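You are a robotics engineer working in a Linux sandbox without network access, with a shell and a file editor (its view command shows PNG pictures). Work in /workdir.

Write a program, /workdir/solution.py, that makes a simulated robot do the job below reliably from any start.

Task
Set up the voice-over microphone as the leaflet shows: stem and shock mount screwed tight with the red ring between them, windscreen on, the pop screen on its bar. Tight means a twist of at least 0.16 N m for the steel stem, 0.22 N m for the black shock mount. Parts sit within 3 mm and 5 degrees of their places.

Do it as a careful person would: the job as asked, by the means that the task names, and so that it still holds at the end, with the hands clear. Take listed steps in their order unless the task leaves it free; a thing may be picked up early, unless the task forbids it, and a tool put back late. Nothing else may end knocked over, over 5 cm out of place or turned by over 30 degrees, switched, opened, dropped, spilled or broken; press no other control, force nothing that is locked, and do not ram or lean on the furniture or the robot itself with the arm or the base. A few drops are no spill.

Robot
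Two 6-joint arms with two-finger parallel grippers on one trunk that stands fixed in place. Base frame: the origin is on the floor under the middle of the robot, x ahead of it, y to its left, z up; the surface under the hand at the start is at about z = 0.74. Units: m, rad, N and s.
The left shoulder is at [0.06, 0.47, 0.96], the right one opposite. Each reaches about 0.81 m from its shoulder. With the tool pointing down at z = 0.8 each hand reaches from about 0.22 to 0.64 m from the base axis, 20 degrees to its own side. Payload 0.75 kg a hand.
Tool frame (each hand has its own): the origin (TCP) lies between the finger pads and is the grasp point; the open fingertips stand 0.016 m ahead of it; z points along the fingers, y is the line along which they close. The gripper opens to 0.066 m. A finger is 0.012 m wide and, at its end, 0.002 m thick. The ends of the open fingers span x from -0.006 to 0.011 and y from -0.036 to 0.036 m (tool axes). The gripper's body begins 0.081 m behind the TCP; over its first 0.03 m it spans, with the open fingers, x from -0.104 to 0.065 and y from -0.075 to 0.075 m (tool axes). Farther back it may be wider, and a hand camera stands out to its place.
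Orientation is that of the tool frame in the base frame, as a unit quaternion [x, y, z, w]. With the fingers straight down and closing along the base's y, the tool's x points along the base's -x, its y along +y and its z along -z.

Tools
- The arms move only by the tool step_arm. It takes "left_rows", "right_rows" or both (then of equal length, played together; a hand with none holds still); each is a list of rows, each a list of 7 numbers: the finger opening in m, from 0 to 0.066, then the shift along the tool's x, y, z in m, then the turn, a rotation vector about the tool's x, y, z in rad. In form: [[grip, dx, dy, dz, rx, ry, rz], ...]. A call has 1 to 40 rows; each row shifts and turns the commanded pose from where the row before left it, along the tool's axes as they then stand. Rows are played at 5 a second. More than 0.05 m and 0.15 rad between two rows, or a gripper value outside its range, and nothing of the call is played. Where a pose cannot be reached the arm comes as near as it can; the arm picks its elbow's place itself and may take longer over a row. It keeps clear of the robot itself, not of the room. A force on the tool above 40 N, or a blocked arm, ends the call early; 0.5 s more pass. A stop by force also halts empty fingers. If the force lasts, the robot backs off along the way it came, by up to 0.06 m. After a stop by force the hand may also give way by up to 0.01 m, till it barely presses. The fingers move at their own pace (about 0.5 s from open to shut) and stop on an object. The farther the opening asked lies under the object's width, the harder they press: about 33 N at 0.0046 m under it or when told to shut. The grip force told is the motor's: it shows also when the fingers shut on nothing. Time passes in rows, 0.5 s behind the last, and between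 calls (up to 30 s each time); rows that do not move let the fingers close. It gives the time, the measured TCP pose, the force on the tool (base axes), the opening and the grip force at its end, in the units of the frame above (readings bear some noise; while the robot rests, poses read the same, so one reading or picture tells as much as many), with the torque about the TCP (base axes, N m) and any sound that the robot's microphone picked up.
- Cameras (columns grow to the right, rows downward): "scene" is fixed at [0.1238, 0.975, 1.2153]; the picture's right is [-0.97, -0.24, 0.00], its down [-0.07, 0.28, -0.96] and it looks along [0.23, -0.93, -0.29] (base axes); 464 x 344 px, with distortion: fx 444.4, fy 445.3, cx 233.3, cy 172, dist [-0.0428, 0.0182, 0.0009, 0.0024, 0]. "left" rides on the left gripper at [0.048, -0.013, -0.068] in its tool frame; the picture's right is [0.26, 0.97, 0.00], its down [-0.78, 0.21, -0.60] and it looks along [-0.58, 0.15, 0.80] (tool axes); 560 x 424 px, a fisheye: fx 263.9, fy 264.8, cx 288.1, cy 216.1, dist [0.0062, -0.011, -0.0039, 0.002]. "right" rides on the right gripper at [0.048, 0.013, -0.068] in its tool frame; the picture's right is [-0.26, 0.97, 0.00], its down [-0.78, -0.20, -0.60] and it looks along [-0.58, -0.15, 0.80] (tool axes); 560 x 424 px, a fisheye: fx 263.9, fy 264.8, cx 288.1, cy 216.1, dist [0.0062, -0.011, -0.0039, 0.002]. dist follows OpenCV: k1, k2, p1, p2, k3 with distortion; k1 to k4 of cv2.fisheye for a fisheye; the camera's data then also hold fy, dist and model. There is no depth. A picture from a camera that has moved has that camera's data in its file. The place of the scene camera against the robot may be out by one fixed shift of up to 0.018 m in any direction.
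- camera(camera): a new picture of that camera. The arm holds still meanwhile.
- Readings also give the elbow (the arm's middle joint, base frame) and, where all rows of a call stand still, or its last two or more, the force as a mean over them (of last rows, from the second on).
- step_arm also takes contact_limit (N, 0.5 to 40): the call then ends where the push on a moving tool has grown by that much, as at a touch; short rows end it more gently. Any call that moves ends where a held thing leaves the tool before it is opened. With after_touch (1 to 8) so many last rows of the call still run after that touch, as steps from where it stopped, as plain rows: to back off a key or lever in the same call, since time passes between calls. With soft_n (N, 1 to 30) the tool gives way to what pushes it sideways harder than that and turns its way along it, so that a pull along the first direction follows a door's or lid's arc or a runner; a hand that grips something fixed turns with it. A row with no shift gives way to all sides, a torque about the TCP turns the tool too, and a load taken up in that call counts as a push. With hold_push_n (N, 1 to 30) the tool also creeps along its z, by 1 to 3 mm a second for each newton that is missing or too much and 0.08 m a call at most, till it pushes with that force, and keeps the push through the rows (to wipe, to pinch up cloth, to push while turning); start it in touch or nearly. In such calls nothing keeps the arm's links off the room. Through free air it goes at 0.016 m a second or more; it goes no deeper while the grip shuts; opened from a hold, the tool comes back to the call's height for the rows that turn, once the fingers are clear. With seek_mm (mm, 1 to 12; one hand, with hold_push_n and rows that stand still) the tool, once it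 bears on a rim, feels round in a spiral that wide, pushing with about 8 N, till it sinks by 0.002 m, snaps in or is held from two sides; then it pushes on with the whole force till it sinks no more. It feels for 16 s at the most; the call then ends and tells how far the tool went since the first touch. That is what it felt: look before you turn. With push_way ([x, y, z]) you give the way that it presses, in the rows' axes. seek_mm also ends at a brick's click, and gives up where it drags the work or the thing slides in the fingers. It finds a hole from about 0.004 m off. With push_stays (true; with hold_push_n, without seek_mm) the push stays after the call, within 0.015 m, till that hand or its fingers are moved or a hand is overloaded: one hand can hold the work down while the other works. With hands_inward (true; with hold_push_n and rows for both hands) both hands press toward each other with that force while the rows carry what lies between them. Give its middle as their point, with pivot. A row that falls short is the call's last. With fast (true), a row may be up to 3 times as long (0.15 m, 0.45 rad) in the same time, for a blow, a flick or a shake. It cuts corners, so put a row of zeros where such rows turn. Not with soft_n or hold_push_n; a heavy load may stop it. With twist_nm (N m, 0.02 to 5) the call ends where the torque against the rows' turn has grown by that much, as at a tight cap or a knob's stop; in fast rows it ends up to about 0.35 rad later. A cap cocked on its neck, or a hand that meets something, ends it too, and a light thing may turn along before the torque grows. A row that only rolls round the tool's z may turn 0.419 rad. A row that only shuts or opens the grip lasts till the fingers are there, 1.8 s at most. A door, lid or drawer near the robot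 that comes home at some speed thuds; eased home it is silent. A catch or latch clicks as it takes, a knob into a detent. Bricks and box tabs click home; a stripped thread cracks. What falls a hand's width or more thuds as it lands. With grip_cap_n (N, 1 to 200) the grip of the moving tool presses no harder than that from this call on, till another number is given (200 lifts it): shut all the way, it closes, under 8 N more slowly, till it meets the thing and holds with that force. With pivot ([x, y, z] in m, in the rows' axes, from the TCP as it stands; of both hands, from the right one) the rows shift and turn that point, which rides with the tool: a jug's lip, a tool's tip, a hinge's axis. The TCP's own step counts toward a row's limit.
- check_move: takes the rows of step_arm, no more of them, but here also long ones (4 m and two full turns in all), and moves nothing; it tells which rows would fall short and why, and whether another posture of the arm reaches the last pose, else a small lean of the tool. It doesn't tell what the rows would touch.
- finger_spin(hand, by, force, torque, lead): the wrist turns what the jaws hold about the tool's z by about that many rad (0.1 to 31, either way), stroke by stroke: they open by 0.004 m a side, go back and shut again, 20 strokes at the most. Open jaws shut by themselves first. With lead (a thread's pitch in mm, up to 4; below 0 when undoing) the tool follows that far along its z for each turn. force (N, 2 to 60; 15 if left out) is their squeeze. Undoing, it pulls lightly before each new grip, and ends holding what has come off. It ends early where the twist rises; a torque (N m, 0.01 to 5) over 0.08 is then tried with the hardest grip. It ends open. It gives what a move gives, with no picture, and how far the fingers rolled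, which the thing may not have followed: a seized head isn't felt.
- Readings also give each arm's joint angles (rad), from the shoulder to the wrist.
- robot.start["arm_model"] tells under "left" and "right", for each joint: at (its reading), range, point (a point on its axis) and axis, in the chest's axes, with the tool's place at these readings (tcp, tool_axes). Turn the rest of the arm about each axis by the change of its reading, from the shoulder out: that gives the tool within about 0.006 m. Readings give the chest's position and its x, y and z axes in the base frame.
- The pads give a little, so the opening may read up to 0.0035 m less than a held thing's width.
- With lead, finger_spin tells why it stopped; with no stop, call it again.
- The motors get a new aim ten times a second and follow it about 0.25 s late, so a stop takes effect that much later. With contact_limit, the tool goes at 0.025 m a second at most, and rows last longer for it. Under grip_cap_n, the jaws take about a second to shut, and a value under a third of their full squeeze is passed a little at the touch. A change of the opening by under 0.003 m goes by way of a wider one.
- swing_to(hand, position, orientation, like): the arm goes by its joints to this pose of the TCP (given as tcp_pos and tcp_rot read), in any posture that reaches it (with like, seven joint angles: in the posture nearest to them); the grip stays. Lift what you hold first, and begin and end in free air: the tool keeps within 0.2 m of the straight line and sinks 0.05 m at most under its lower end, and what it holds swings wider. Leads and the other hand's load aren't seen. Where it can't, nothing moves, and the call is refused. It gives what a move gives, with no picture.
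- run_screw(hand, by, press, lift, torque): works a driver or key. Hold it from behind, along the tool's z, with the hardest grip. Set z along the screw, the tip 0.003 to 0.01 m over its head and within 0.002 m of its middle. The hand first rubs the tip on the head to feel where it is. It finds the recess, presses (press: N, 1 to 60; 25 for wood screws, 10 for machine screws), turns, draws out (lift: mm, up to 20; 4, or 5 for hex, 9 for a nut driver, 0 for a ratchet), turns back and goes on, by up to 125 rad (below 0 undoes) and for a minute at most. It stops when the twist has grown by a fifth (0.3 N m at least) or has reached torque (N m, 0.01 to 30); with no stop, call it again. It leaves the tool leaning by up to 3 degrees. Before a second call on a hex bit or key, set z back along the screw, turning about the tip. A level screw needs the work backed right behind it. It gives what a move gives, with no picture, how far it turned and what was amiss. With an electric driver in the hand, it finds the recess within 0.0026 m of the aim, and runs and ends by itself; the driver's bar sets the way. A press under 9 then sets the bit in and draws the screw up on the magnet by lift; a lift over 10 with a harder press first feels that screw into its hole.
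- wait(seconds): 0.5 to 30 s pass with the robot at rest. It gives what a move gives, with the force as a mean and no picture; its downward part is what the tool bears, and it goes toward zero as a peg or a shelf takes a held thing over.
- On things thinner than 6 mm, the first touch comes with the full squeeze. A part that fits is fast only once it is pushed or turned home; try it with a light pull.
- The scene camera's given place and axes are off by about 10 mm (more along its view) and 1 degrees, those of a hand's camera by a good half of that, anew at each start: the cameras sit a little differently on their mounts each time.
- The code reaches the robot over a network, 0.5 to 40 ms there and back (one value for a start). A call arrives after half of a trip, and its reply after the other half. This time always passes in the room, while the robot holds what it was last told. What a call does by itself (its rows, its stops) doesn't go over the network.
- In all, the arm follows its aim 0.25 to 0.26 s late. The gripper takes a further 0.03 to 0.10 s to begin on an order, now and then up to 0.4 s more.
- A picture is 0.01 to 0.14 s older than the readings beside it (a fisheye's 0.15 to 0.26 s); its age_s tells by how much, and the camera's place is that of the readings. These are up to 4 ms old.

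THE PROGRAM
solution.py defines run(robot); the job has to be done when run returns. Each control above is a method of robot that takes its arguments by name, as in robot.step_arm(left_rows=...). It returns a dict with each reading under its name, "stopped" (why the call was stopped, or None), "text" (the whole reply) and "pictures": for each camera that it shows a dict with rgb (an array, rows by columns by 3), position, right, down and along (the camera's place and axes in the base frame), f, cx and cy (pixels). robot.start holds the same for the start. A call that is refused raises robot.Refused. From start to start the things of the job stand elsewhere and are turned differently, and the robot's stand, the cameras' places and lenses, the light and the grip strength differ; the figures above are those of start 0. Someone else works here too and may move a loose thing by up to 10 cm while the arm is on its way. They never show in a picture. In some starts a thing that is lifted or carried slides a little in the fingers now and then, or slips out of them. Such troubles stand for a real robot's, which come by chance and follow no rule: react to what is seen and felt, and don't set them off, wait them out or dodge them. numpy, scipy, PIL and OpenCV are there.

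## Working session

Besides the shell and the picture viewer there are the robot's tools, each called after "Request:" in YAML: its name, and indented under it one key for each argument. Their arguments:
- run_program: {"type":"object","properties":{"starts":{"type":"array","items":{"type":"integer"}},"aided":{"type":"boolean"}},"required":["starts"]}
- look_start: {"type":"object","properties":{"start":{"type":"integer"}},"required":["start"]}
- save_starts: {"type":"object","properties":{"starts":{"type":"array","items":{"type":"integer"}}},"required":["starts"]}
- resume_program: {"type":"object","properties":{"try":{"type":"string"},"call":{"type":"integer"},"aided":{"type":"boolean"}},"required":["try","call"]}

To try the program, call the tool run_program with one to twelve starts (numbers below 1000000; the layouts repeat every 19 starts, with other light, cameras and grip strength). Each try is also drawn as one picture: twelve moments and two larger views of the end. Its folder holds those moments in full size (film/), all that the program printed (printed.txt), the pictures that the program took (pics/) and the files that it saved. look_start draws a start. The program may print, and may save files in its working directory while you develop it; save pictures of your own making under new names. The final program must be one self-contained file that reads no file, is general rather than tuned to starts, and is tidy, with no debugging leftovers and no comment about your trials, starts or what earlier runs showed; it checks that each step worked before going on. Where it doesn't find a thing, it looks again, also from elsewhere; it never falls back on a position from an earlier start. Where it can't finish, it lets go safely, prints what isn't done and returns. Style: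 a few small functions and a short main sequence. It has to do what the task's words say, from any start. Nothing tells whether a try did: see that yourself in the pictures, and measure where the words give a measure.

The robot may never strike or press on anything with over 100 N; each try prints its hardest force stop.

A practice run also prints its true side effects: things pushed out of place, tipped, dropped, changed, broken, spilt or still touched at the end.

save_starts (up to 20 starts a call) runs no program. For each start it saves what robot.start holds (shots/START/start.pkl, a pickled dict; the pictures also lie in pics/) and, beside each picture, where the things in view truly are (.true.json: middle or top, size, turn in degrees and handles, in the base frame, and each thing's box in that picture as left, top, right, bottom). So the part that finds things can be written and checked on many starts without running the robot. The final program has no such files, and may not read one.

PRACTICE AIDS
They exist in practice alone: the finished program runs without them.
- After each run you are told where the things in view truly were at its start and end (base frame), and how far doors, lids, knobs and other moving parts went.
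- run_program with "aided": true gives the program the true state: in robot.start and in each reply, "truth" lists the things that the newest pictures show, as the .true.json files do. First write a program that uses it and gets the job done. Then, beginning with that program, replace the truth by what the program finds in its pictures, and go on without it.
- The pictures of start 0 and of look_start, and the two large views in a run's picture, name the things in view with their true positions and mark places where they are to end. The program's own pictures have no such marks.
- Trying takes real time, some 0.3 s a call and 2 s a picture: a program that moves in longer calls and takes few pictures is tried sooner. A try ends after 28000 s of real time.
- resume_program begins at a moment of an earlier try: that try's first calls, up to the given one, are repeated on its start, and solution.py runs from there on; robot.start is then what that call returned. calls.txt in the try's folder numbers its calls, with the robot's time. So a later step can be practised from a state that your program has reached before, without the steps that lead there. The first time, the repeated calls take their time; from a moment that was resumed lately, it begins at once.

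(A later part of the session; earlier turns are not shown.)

View /workdir/runs/034_start411/film.png

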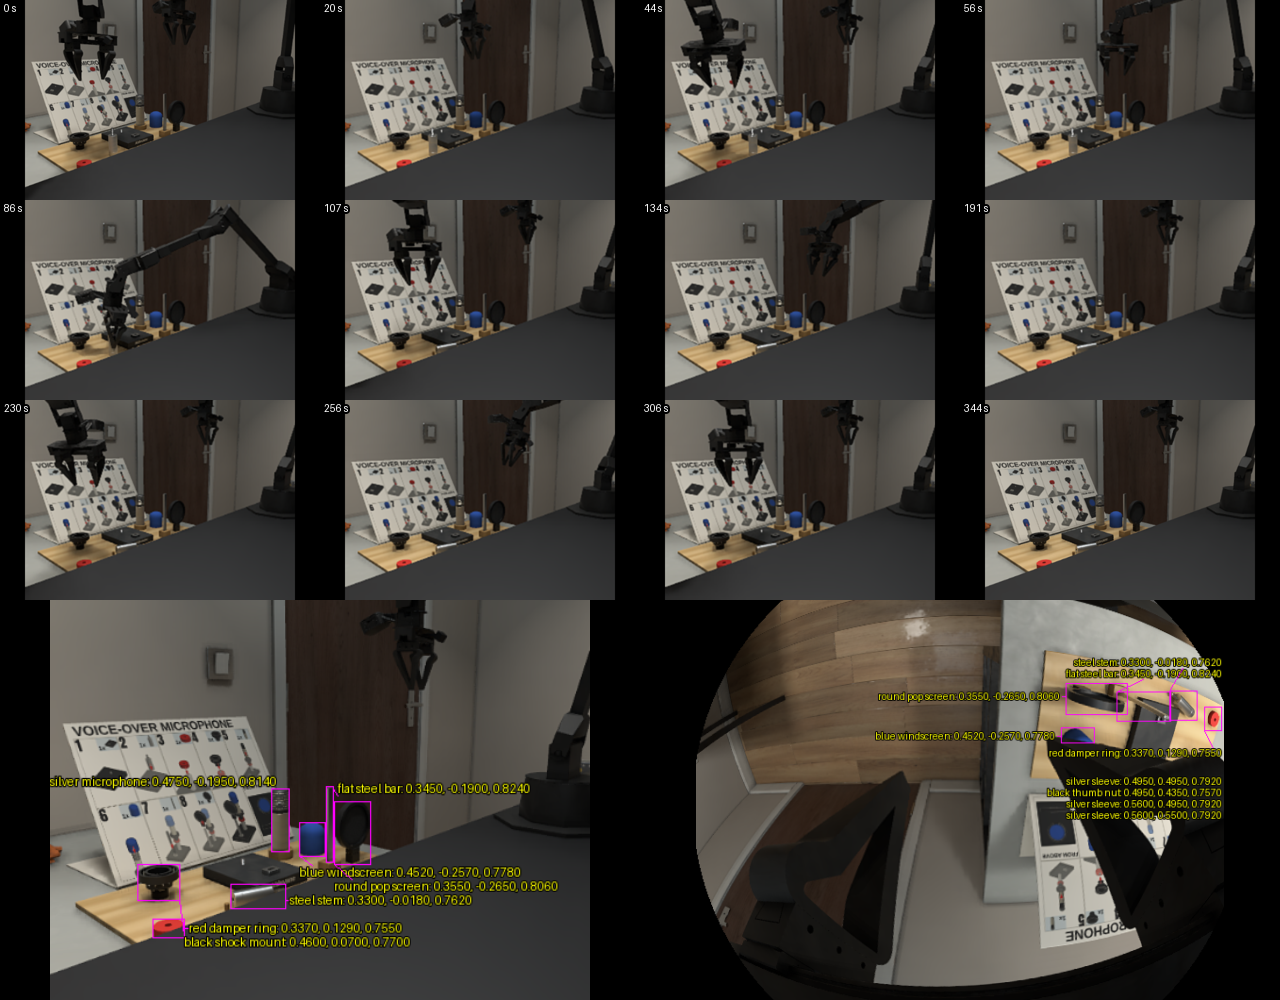

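```bash
cd /workdir && sed -n 1,620p solution.py | head -c 29900
```

```text
"""Assemble the voice-over microphone in the order of its leaflet.

All places are in the board's frame: its origin lies under the middle of the foot, on the
board's top. The hand cameras find that frame, and each part in it, by fitting the parts'
outlines to the edges in their pictures. Each fit also corrects the arm's readings.
"""
import contextlib
import functools
import itertools
from dataclasses import dataclass, replace

import cv2
import numpy as np
from scipy.spatial.transform import Rotation


class Failed(Exception):
    """A step did not work out."""


# ---------------------------------------------------------------- poses

def pose(R=np.eye(3), p=(0, 0, 0)):
    T = np.eye(4)
    T[:3, :3], T[:3, 3] = R, p
    return T


def shift(x=0.0, y=0.0, z=0.0):
    return pose(p=(x, y, z))


def turn(axis, angle):
    i, j = {"x": (1, 2), "y": (2, 0), "z": (0, 1)}[axis]
    T = np.eye(4)
    T[i, i] = T[j, j] = np.cos(angle)
    T[j, i], T[i, j] = np.sin(angle), -np.sin(angle)
    return T


def twist(v):
    return pose(cv2.Rodrigues(np.array(v[3:], float))[0], v[:3])


def untwist(T):
    return np.r_[T[:3, 3], Rotation.from_matrix(T[:3, :3]).as_rotvec()]


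def inv(T):
    return pose(T[:3, :3].T, -T[:3, :3].T @ T[:3, 3])


def at(T, points):
    """Points carried by a pose, or by each of a stack of poses."""
    return np.asarray(points) @ np.swapaxes(T[..., :3, :3], -1, -2) + T[..., None, :3, 3]


def length(v):
    return np.linalg.norm(v, axis=-1)


def unit(v):
    return v / (length(v)[..., None] + 1e-12)


def lean(T):
    """Degrees between a pose's z and the vertical."""
    return np.degrees(np.arccos(np.clip(T[2, 2], -1, 1)))


def grid(*axes):
    return np.array(list(itertools.product(*axes)))


# ---------------------------------------------------------------- shapes

def segment(a, b, gap):
    """Rows of point and direction along a straight edge."""
    a, b = np.array(a, float), np.array(b, float)
    n = max(2, int(length(b - a) / gap))
    return np.c_[a + np.outer((np.arange(n) + 0.7) / (n + 0.4), b - a), np.tile(unit(b - a), (n, 1))]


class Solid:
    """A block (two widths) or a rod (one) between two heights, given in mm.

    `marks` names the edges that show: t for top, b for bottom, s for sides. A hole has only
    its rim and hides nothing. A rod may bear a rounded cap that is `dome` high.
    """

    def __init__(self, width, z0, z1, marks="tbs", T=np.eye(4), gap=2.0, hole=False, dome=0):
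        self.round = np.isscalar(width)
        self.lo = np.r_[-np.ones(2) * width / 2, z0] / 1000
        self.hi = np.r_[np.ones(2) * width / 2, z1] / 1000
        self.marks, self.T, self.gap, self.hole, self.dome = marks, T, gap / 1000, hole, dome / 1000

    def moved(self, T):
        other = object.__new__(Solid)
        other.__dict__.update(self.__dict__, T=T @ self.T)
        return other

    def edges(self, eye):
        eye, r = at(inv(self.T), eye)[0], self.hi[0]
        levels = [z for z, mark in ((self.lo[2], "b"), (self.hi[2], "t")) if mark in self.marks]
        if self.round:
            a = np.arange(0, 2 * np.pi, self.gap / r)
            c, s = np.cos(a), np.sin(a)
            rows = [np.c_[r * c, r * s, z + 0 * a, -s, c, 0 * a] for z in levels]
            if self.dome:
                rows.append(self.skyline(eye, np.c_[c, s, 0 * a]))
            a = np.arctan2(eye[1], eye[0]) + np.array([-1, 1]) * np.arccos(r / max(r, length(eye[:2])))
            corners = r * np.c_[np.cos(a), np.sin(a)]
        else:
            corners = self.hi[:2] * [[1, 1], [-1, 1], [-1, -1], [1, -1]]
            rows = [segment([*corners[i - 1], z], [*corners[i], z], self.gap) for z in levels for i in range(4)]
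        if "s" in self.marks:
            gap = max(self.gap, (self.hi - self.lo)[2] / 18)
            rows += [segment([*c, self.lo[2]], [*c, self.hi[2]], gap) for c in corners]
        E = np.vstack(rows + [np.zeros((0, 6))])
        return np.c_[at(self.T, E[:, :3]), E[:, 3:] @ self.T[:3, :3].T]

    def skyline(self, eye, outward):
        """Where the line of sight grazes the cap."""
        core = (self.hi[0] - self.dome) * outward + self.hi * [0, 0, 1]
        sight = unit(core - eye)
        normal = unit(np.cross(sight, np.cross(outward, [0, 0, 1])))
        normal *= np.sign((normal * outward).sum(1))[:, None]
        return np.c_[core + self.dome * normal, np.cross(normal, sight)][normal[:, 2] > 0]

    def hides(self, eye, points, grow):
        eye = at(inv(self.T), eye)[0]
        d = at(inv(self.T), points) - eye + 1e-12
        a, b = (self.lo - grow - eye) / d, (self.hi + grow - eye) / d
        enter, leave = np.minimum(a, b).max(1), np.maximum(a, b).min(1)
        if self.round:
            A, B = (d[:, :2] ** 2).sum(1), d[:, :2] @ eye[:2]
            root = np.sqrt(np.maximum(B * B - A * (eye[:2] @ eye[:2] - (self.hi[0] + grow) ** 2), 0))
            enter, leave = np.maximum(enter, (-B - root) / A), np.minimum(leave, (-B + root) / A)
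        return (np.maximum(enter, 0) < np.minimum(leave, 1)) & (not self.hole)

    def distance(self, points):
        p = at(inv(self.T), points)
        d = np.maximum(self.lo - p, p - self.hi)
        if self.round:
            d = np.c_[length(p[:, :2]) - self.hi[0], d[:, 2]]
        return length(np.maximum(d, 0)) + np.minimum(d.max(1), 0)


def placed(shape, T):
    return [solid.moved(T) for solid in shape]


def outline(solids, eye, blockers=()):
    """The edges of the solids that can be seen from the eye."""
    E = np.vstack([solid.edges(eye) for solid in solids])
    for group, grow in ((solids, -5e-5), (blockers, 1.5e-3)):
        for solid in group:
            E = E[~solid.hides(eye, E[:, :3], grow)]
    return E


STUD, SOCKET = shift(0.030), shift(-0.042)
MIC_HOLDER, BAR_HOLDER = shift(0.060, -0.115), shift(-0.070, -0.110)
CLEARINGS = shift(-0.010, 0.090), shift(-0.060, 0.195)    # places on the board without pegs or holders
TABLE = Solid((2000, 2000), -50, -9)
BOARD = Solid((238.6, 499.6), -9, 0, "t", gap=6)
HOLDERS = [Solid((25.7, 31.7), 0, 21.5, T=BAR_HOLDER, gap=4), Solid(47.6, 0, 15.7, T=MIC_HOLDER, gap=4)]
FOOT = [Solid((139.4, 109.4), 0, 19.5, gap=3), Solid(8, 19.5, 30, "", STUD),
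        Solid((17.4, 23.4), 19.5, 27.4, T=SOCKET), Solid((7.2, 13.1), 27, 27.5, "t", SOCKET, hole=True)]
FLOORS = [TABLE, BOARD, FOOT[0]]
LEAFLET = Solid((100, 1000), -20, 280, T=shift(0.135) @ turn("y", 0.26) @ shift(0.05))
ROBOT_STAND = Solid((380, 1400), 0, 830)


@dataclass(eq=False)
class Part:
    """A part of the kit. Its frame lies in the middle of its underside."""
    name: str
    shape: list
    colour: str
    widths: tuple           # between the fingers: one if it is round, else two
    height: float           # at which the fingers take it
    seat: np.ndarray        # where it is to end
    depth: float            # how far it slides down to its seat
    thread: float = 0.0     # how much of that depth is screwed
    torque: float = 0.0     # at which its thread is tight
    knurl: float = 0.0      # the height at which the fingers turn it
    deeper: float = 0.0     # how much farther than usual the fingers reach past it
    lying: tuple = ((0, 90),)   # the turns about x and y, in degrees, in which it lies when it has fallen over
    reversible: bool = False
    place: np.ndarray = None
    last_seen: np.ndarray = None
    seated: bool = False

    @property
    def round(self):
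        return len(self.widths) == 1

    def points(self):
        return np.vstack([solid.edges(np.array([1, 0, 0]))[:, :3] for solid in self.shape])

    @property
    def top(self):
        return self.points[:, 2].max()

    @property
    def middle(self):
        return shift(z=self.top / 2)

    @property
    def solids(self):
        return [] if self.place is None else placed(self.shape, self.place)

    def sits(self, aside=0.0022, degrees=3, below=0.0025):
        """Whether it is down in its seat, or on its thread, and no farther than that from the seat's axis."""
        off = ((self.place - self.seat) @ self.middle)[:3, 3]
        return length(off[:2]) < aside and -below < off[2] < self.thread + 0.0025 and lean(self.place) < degrees

    def lose(self):
        if self.place is not None:
            self.place, self.last_seen = None, self.place


def kit():
    """The parts in the leaflet's order."""
    disc = shift(z=0.070) @ turn("y", np.pi / 2)
    return [
        Part("stem", [Solid(24.8, 0, 60), Solid(7.6, 60, 80.5, "ts")],
             "any", (0.025,), 0.036, STUD @ shift(z=0.020), 0.010, thread=0.0045, torque=0.16, knurl=0.055),
        Part("ring", [Solid(37.8, 0, 12), Solid(8.9, 11, 12.1, "t", hole=True)],
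             "red", (0.038,), 0.012, STUD @ shift(z=0.080), 0.021, reversible=True),
        Part("shock mount", [Solid(24.8, 0, 18, "bs"), Solid(40, 18, 42), Solid(59.8, 30, 42, gap=2.5),
                             Solid(32.7, 41, 42.1, "t", hole=True)],
             "dark", (0.060,), 0.029, STUD @ shift(z=0.092), 0.009, thread=0.0045, torque=0.22, knurl=0.04,
             deeper=0.013, lying=((0, 60), (0, 180))),
        Part("microphone", [Solid(31.9, 0, 88.5), Solid(31.7, 88.5, 124, "s", dome=6), Solid(22, 124, 129, "")],
             "any", (0.032,), 0.072, STUD @ shift(z=0.112), 0.022),
        Part("windscreen", [Solid(49.6, 0, 40.5, "bs", dome=17.5), Solid(37, 40, 53, "")],
             "blue", (0.050,), 0.024, STUD @ shift(z=0.206), 0.036),
        Part("bar", [Solid((5.6, 11.6), 0, 149.7, gap=1)],
             "any", (0.006, 0.012), 0.082, SOCKET @ shift(z=0.006), 0.022, lying=((0, 90), (90, 0)), reversible=True),
        Part("pop screen", [Solid((15.4, 21.4), 0, 28, "bs"), Solid(87.7, -6, 6, T=disc, gap=3)],
             "dark", (0.016, 0.022), 0.020, SOCKET @ shift(z=0.138), 0.018)]


# ---------------------------------------------------------------- pictures

WHITE = np.array([200, 190, 180])

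# One finger in the tool's frame, in mm from its pad: sharp edges, and slices (x0, x1, y0, y1, z).
FINGER_EDGES = np.array([[[-2.65, 0.0, 16.4], [-23.9, 5.87, -42.0]], [[-2.0, -0.2, 16.6], [7.2, 0.06, 17.2]],
                         [[7.37, 2.64, 16.16], [16.39, 21.71, -28.47]]]) / 1000
FINGER_SLICES = np.array([[-3, 8, -0.5, 2.5, 17.5], [-21, 18, 4, 24, -33], [-26, 26, 5, 32, -45],
                          [-25, 25, 5, 35, -58], [-17, 22, 5, 45, -85]]) / 1000


class View:
    """One picture of a hand's fisheye camera, with its brightness and colour cast evened out."""

    def __init__(self, picture):
        rgb = picture["rgb"].astype(np.float32)
        self.rgb = rgb * np.float32(WHITE / np.maximum(np.percentile(rgb, 95, axis=(0, 1)), 30))
        self.focal = np.array([picture["f"], picture["fy"]])
        self.centre = np.array([picture["cx"], picture["cy"]])
        self.dist = picture["dist"]
        axes = Rotation.from_matrix(np.c_[picture["right"], picture["down"], picture["along"]])
        self.told = pose(axes.as_matrix(), picture["position"])
        self.free = np.zeros(rgb.shape[:2], np.uint8)
        cv2.circle(self.free, tuple(int(c) for c in self.centre), int(1.03 * self.focal[0]), 1, -1)
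        cv2.rectangle(self.free, (0, 0), (rgb.shape[1] - 1, rgb.shape[0] - 1), 0, 6)

    def project(self, X):
        r = np.hypot(X[..., 0], X[..., 1]) + 1e-12
        a = np.arctan2(r, X[..., 2])
        bent = a * np.polyval([*self.dist[::-1], 1], np.minimum(a, 1.25) ** 2)
        return X[..., :2] * (bent / r)[..., None] * self.focal + self.centre

    def mask_fingers(self, mount, width):
        for side, i in itertools.product((1, -1), range(len(FINGER_SLICES) - 1)):
            corners = np.vstack([grid(s[:2], side * (s[2:4] + width / 2), s[4:]) for s in FINGER_SLICES[i:i + 2]])
            points = (corners[:, None] + corners).reshape(-1, 3) / 2
            hull = cv2.convexHull(self.project(at(inv(mount), points)).astype(np.int32))
            cv2.fillConvexPoly(self.free, hull, 0)
            cv2.polylines(self.free, [hull], True, 0, 5)

    def lookup(self, image, px):
        ij = np.clip(px + 0.5, 0, np.array(image.shape[1::-1]) - 1).astype(int)
        return image[ij[..., 1], ij[..., 0]]

    def trace(self, T, E):
        """Where edge points show in the picture, and the edge's normal there."""
        px = self.project(at(T, E[:, :3]))
        return px, unit(self.project(at(T, E[:, :3] + 1e-4 * E[:, 3:])) - px)[..., ::-1] * [1, -1]

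    def steps(self, px, normal, span):
        """Offsets and weights of the clearest colour steps along each normal."""
        s = np.arange(-span - 1, span + 1.01, 0.5)
        profile = 0
        for along in (-1.2, 0, 1.2):
            xy = (px + along * normal[:, ::-1] * [-1, 1])[:, None] + s[:, None] * normal[:, None]
            profile = profile + cv2.remap(self.rgb, xy.astype(np.float32), None, cv2.INTER_CUBIC) / 3
        change = profile[:, 2:] - profile[:, :-2]
        g = np.sqrt(change.mean(2) ** 2 + 4 * change.var(2))
        a, b, c = g[:, :-2], g[:, 1:-1], g[:, 2:]
        offset = s[2:-2] + np.clip(0.25 * (a - c) / np.minimum(a - 2 * b + c, -1e-6), -0.5, 0.5)
        strength = ((b >= a) & (b > c)) * np.maximum(b - 2.5, 0)
        best = np.argsort(-strength, axis=1)[:, np.arange(8) % int(2 + span / 6)]
        return np.take_along_axis(offset, best, 1), np.take_along_axis(strength / (strength + 5), best, 1)

    @functools.lru_cache(maxsize=8)
    def tint(self, name):
        """How strongly each pixel has a kind of colour, from 0 to 1; for "any", its brightness and its warmth."""
        r, g, b = np.dsplit(cv2.GaussianBlur(self.rgb, (0, 0), 0.8), 3)
        total = r + g + b + 30
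        warmth = (r - b) / total
        if name == "any":
            return np.dstack([2.2 * np.log(total), 17 * warmth])
        return np.clip({"wood": (warmth - 0.04) * 12, "blue": (-warmth - 0.08) * 8, "dark": (360 - total) / 160,
                        "red": ((r - g) / total - 0.12) * 8}[name], 0, 1)


def scan(view, colour, E, poses, width):
    """For each candidate pose, the share of the edges across which a colour changes within `width` pixels."""
    def change(px, way):
        return length(view.lookup(image, px + width * way) - view.lookup(image, px - width * way))

    image, scores = view.tint(colour), []
    for chunk in np.array_split(poses, 1 + len(poses) * len(E) // 200000):
        px, normal = view.trace(chunk, E)
        clutter = 2 * change(px, normal[..., ::-1] * [1, -1]) if colour == "any" else 0
        hits, seen = np.clip(2 * (change(px, normal) - clutter), 0, 1), view.lookup(view.free, px)
        scores.append((hits * seen).sum(1) / (seen.sum(1) + len(E) / 4 + 1))
    return np.concatenate(scores)


class Fit:
    """Lays an outline on the edges in one or more pictures.

    Each sight is a view, a function that gives the outline as seen from a point, and a guess.
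    The outline's pose in that camera is `guess @ twist(spread @ u)`, with u held near zero by
    a unit normal prior. `share` tells how much of the outline lies on edges in the end, `merit`
    also how well, and `info` how firmly the pictures fix u.
    """

    def __init__(self, sights, spread):
        self.spread, self.u = spread, np.zeros(spread.shape[1])
        self.share, self.merit, self.count, self.info = 0.0, 0.0, 0, np.zeros((len(self.u),) * 2)
        for width in (1.0, 0.25, 0, 0):
            found = list(filter(None, (self.measure(*sight, width) for sight in sights)))
            if found:
                self.improve(*map(np.concatenate, zip(*found)), width)
        self.change = twist(spread @ self.u)

    def measure(self, view, edges, guess, width):
        """For each point of the outline: how it moves with u, the steps near it, the span searched, a tolerance."""
        n = len(self.u)
        T, *nudged = (guess @ twist(self.spread @ (self.u + 1e-3 * e)) for e in np.eye(n + 1, n, -1))
        E = edges(inv(T)[:3, 3])
        E = E[view.lookup(view.free, view.project(at(T, E[:, :3]))) > 0]
        if len(E) < 16:
            return None
        px, normal = view.trace(T, E)
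        J = ((view.project(at(np.array(nudged), E[:, :3])) - px) * normal).sum(2).T * 1e3
        span = np.clip(np.ceil(2.5 * width * np.percentile(length(J), 90)), 2, 36)
        near = np.maximum(0.0005 * view.focal[0] / length(at(T, E[:, :3])), 1.1)
        return J, *view.steps(px, normal, span), np.full((len(E), 1), span), near[:, None]

    def improve(self, J, offsets, weights, span, near, width):
        du = np.random.default_rng(0).normal(size=(80 if span.max() > 3 else 1, len(self.u))) * width
        du[0] = 0
        for scale in np.geomspace(np.maximum(span / 4, 1), 0.6, 9):
            moved = du @ J.T
            fits = weights / (1 + ((offsets - moved[..., None]) / scale) ** 2) ** 1.5
            w, aim = fits.max(2), offsets[np.arange(len(J)), fits.argmax(2)]
            info = (w[:, None] * J.T) @ J
            du = np.linalg.solve(info + np.eye(len(self.u)), ((w * aim) @ J - self.u)[..., None])[..., 0]
        scores = w.sum(1) - 0.5 * length(self.u + du) ** 2
        best = scores.argmax()
        self.u, self.info, self.count = self.u + du[best], info[best], len(J)
        self.share = np.mean(((abs(offsets - moved[best, :, None]) < near) & (weights > 0.2)).any(1))
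        self.merit = self.share + scores[best] / (len(J) + 10)


def finger_outline(width):
    return np.vstack([segment(*((edge + [0, width / 2, 0]) * [1, side, 1]), 0.0012)
                      for edge in FINGER_EDGES for side in (1, -1)])


def find_mount(views, widths, told):
    """The camera's true pose on the hand, from where the fingers show in its pictures."""
    across, along = np.linspace(-0.015, 0.015, 25), np.linspace(-0.027, 0.027, 28)
    poses = np.array([shift(*v) @ inv(told) for v in grid(across, across, along)])
    score = sum(scan(view, "dark", finger_outline(width)[::3], poses, 4) for view, width in zip(views, widths))
    guess, spread = poses[score.argmax()], np.diag([0.002] * 3 + [0.012] * 3)
    fit = Fit([(view, lambda eye, w=width: finger_outline(w), guess) for view, width in zip(views, widths)], spread)
    if fit.share < 0.55:
        raise Failed("the fingers are not recognised in the hand's camera")
    return inv(guess @ fit.change)


# ---------------------------------------------------------------- arms

OPEN = 0.066
PAD, PINCH = shift(0.003, 0, 0.010), shift(0.005, 0, 0.015)
UPPER, CRANK, FORE, HAND = 0.3, 0.05955, 0.3, 0.1998
BOARD_TOP = 0.749


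class Chain:
    """The six joints of one arm."""

    def __init__(self, start, side):
        self.sign = start["arm_model"][side]["axis"][0][2]
        self.shoulder = np.add(start["chest position"], start["arm_model"][side]["point"][1])

    def links(self, q):
        steps = [shift(*self.shoulder) @ turn("z", self.sign * q[0]), turn("y", q[1]),
                 shift(CRANK, 0, UPPER) @ turn("y", q[2]), shift(z=FORE) @ turn("z", self.sign * q[3]),
                 turn("y", q[4]), shift(z=HAND) @ turn("z", self.sign * q[5])]
        return list(itertools.accumulate(steps, np.matmul))

    def forward(self, q):
        return self.links(q)[-1]

    def inverse(self, T):
        w, upper = T[:3, 3] - HAND * T[:3, 2] - self.shoulder, np.hypot(UPPER, CRANK)
        d = min(length(w), upper + FORE - 1e-4)
        heading, pitch = np.arctan2(w[1], w[0]), np.arctan2(length(w[:2]), w[2])
        a = pitch - np.arccos((upper ** 2 + d * d - FORE ** 2) / (2 * upper * d)) - np.arctan2(CRANK, UPPER)
        b = pitch + np.arccos((FORE ** 2 + d * d - upper ** 2) / (2 * FORE * d))
        M = (turn("z", heading) @ turn("y", b)).T @ T
        return np.array([self.sign * heading, a, b - a, self.sign * np.arctan2(M[1, 2], M[0, 2]),
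                         np.arccos(np.clip(M[2, 2], -1, 1)), self.sign * np.arctan2(M[2, 1], -M[2, 0])])


def loads(q):
    """How strongly the arm's weight bears on shoulder, elbow and wrist."""
    upper, fore, hand = np.sin([q[1] + 0.2, q[1] + q[2], q[1] + q[2] + q[4] * np.cos(q[3])])
    return np.array([upper + fore / 2, fore + hand / 3, hand])


class Calibration:
    """A Kalman filter for where the fingers truly are against the foot at given joint readings.

    Its state: the board's place and heading (4), the foot's shift on it (3), joint offsets (6),
    the sag of three joints (3), the fingers' offset on the wrist (6), and a remainder (6) that
    holds only near the last picture's place.
    """
    SPREAD = np.r_[0.03, 0.03, 0.004, 0.05, 0.0005, 0.0005, 0.004, [0.02] * 3, [0.05] * 3, [0.006] * 3,
                   0.001, 0.001, 0.002, [0.007] * 3, [0.0007] * 3, [0.002] * 3]

    def __init__(self, chain, x, y, heading):
        self.chain, self.last = chain, np.zeros(6)
        self.state = np.r_[x, y, BOARD_TOP, heading, np.zeros(24)]
        self.cov = np.diag(self.SPREAD ** 2)

    def terms(self, q, s):
        foot = shift(*s[:3]) @ turn("z", s[3]) @ shift(*s[4:6]) @ turn("z", s[6])
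        return foot, s[7:13] + np.insert(s[13:16] * loads(q), [0, 2, 3], 0), twist(s[16:22] + s[22:])

    @property
    def base(self):
        """The robot's base frame as seen from the foot."""
        return inv(self.terms(self.last, self.state)[0])

    def tool(self, q, state=None):
        foot, offsets, fingers = self.terms(q, self.state if state is None else state)
        return inv(foot) @ self.chain.forward(q + offsets) @ fingers

    def joints(self, T):
        foot, offsets, fingers = self.terms(self.last, self.state)
        q = self.chain.inverse(foot @ T @ inv(fingers))
        return q - self.terms(q - offsets, self.state)[1]

    def doubt_foot(self):
        """Allows for the foot, and the board under it, having been nudged."""
        self.cov[:7, :7] += np.diag(np.r_[0.0002, 0.0002, 0, 0.0005, self.SPREAD[4:7]] ** 2)

    def arrive(self, q):
        keep = np.exp(-0.02 - length((q - self.last) * [4, 4, 3, 1, 1, 1]))
        fade = np.r_[np.ones(22), np.full(6, keep)]
        self.state, self.last = self.state * fade, q
        self.cov = self.cov * np.outer(fade, fade) + np.diag(self.SPREAD ** 2 * (1 - fade ** 2))

    def correct(self, mount, view, solids, blockers, on_foot):
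        """Fits solids that stand on the foot or on the board, and learns from it if they fit."""
        used = np.r_[np.ones(4), np.full(3, on_foot), np.ones(21)]
        camera, *nudged = (self.tool(self.last, used * (self.state + 1e-5 * e)) @ mount for e in np.eye(29, 28, -1))
        A = np.array([untwist(camera @ inv(T)) for T in nudged]).T * 1e5
        sight, fit = (view, lambda eye: outline(solids, eye, blockers), inv(camera)), None
        for doubt in (0, 2, 6):
            wider = self.cov + np.diag((doubt * self.SPREAD * np.repeat([0.05, 1, 0.1, 1], [4, 3, 15, 6])) ** 2)
            trial = Fit([sight], np.linalg.cholesky(A @ wider @ A.T))
            if not fit or trial.share > max(fit.share + 0.1, 0.85):
                fit, cov = trial, wider
            if fit.share > 0.85 or fit.count < 60:
                break
        if fit.share > 0.7:
            gain = cov @ A.T @ np.linalg.inv(fit.spread).T
            self.state = self.state + gain @ fit.u
            self.cov = cov - gain @ (np.eye(6) - np.linalg.inv(np.eye(6) + fit.info)) @ gain.T
        return fit


def stance(heading, tilt):
    """The tool pointing down, then leant forward by `tilt` toward `heading` (degrees)."""
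    return turn("z", np.radians(heading)) @ turn("y", np.radians(180 - tilt))


def between(A, B, step, angle):
    """Evenly spaced poses on the straight way from A to B, without A."""
    d = untwist(inv(A) @ B)
    n = int(max(length(d[:3]) / step, length(d[3:]) / angle)) + 1
    return [A @ twist(d * (i + 1) / n) for i in range(n)]


class Hand:
    """One arm with its gripper and camera. It may carry a `load`, whose pose in the tool is `hold`."""

    def __init__(self, robot, side):
        self.robot, self.side, self.chain = robot, side, Chain(robot.start, side)
        self.outward = np.sign(self.chain.shoulder[1])
        self.read(robot.start)
        self.aim, self.grip, self.way = self.reading, OPEN, np.zeros(6)
        self.mount = inv(self.reading) @ View(robot.start["pictures"][side]).told
        self.calibration = Calibration(self.chain, 0, 0, 0)
        self.rest = shift(0.36, 0.45 * self.outward, 1.08) @ stance(-15 * self.outward, 0)
        self.load = self.hold = self.origin = self.goal = None

    def read(self, reply):
        side = self.side
        self.reply, self.width = reply, reply[side + "_width"]
        self.reading = pose(Rotation.from_quat(reply[side + "_tcp_rot"]).as_matrix(), reply[side + "_tcp_pos"])
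        self.q = self.chain.inverse(self.reading)

    @property
    def tool(self):
        return self.calibration.tool(self.q)

    @property
    def parked(self):
        return length((self.reading - self.rest)[:3, 3]) < 0.06

    def swing(self, aim):
        turned = Rotation.from_matrix(aim[:3, :3]).as_quat()
        self.read(self.robot.swing_to(hand=self.side, position=aim[:3, 3].tolist(), orientation=turned.tolist()))
        self.aim = aim

    def play(self, aims):
        """Sends the commanded pose through these poses of the base frame."""
        aims = [T for A, B in zip([self.aim] + aims, aims) for T in between(A, B, 0.048, 0.145)]
        for i in range(0, len(aims), 40):
            part = [self.aim] + aims[i:i + 40]
            rows = [[self.grip, *untwist(inv(A) @ B).tolist()] for A, B in zip(part, part[1:])]
            self.read(self.robot.step_arm(**{self.side + "_rows": rows}))
            self.aim = self.reading if self.reply["stopped"] or "commanded pose" in self.reply["text"] else part[-1]
            if self.load and not self.holds(self.load):
                part, self.load = self.load, None
                part.lose()
                raise Failed(f"the {part.name} has slipped out of the fingers")
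            if self.reply["stopped"]:
                raise Failed(f"the {self.side} arm has stopped: {self.reply['stopped']}")
        if self.load:
            self.load.place = self.tool @ self.hold

    def lead(self, q):
        """How far the joints' commands must lie beyond q, against their sag and their friction."""
        shoulder, elbow, wrist = loads(q)
        sag = np.array([0, 4 + 13 * shoulder, 2 + 8 * elbow + 5 * wrist, 0, 2 * wrist, 0])
        friction = np.array([2.7, 2 + 11.3 * shoulder, 8.3, 3.5, 4, 3.3])
        return (self.way * friction - sag) / 1000

    def move(self, *poses, step=0.025, angle=0.11, learn=0.0, onward=False):
        """Moves straight through the poses, and learns a share of what the joints then lack.

        The way begins where the hand is or, if it goes `onward`, where it was last sent.
        """
        start, self.goal = self.goal if onward else self.tool, poses[-1]
        aims, q = [], self.calibration.joints(start)
        for T in [T for A, B in zip((start,) + poses, poses) for T in between(A, B, step, angle)]:
            last, q = q, self.calibration.joints(T)
            self.way = np.clip(self.way + (q - last) / 0.0005, -1, 1)
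            aims.append(self.chain.forward(q + self.lead(q)))
        self.play(aims)
        if learn:
            learn = max(learn, 1 - 0.0012 / (length((self.tool - poses[-1])[:3, 3]) + 1e-6))
            self.aim = self.chain.forward(q + self.lead(q) + learn * (self.q - q))

    def set_grip(self, width):
        self.grip = min(width, OPEN)
        self.play([self.aim])

    def holds(self, part):
        return min(part.widths) - 0.004 - 0.004 * part.round < self.width < max(part.widths) + 0.003

    def shut(self, part):
        self.set_grip(0)
        if not self.holds(part):
            raise Failed(f"the fingers have missed the {part.name}")

    def picture(self):
        self.read(self.robot.wait(seconds=0.5))
        return View(self.robot.camera(camera=self.side)["pictures"][self.side])


# ---------------------------------------------------------------- what is where

def find_board(hand, view):
    """The board's rough place and heading in the base frame."""
    guesses = grid(np.arange(0.26, 0.64, 0.008), np.arange(-0.26, 0.2, 0.008), np.radians(np.arange(-18, 19, 3)))
    camera = inv(hand.reading @ hand.mount)
    poses = np.array([camera @ shift(x, y, BOARD_TOP) @ turn("z", a) for x, y, a in guesses])
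    score = sum(scan(view, colour, outline(solids, np.array([0, 0, 1.0]))[::5], poses, 9)
                for colour, solids in (("wood", [BOARD, FOOT[0]]), ("dark", FOOT[:1])))
    return guesses[score.argmax()]


class Bench:
    """The two hands and what they know about the parts."""
```

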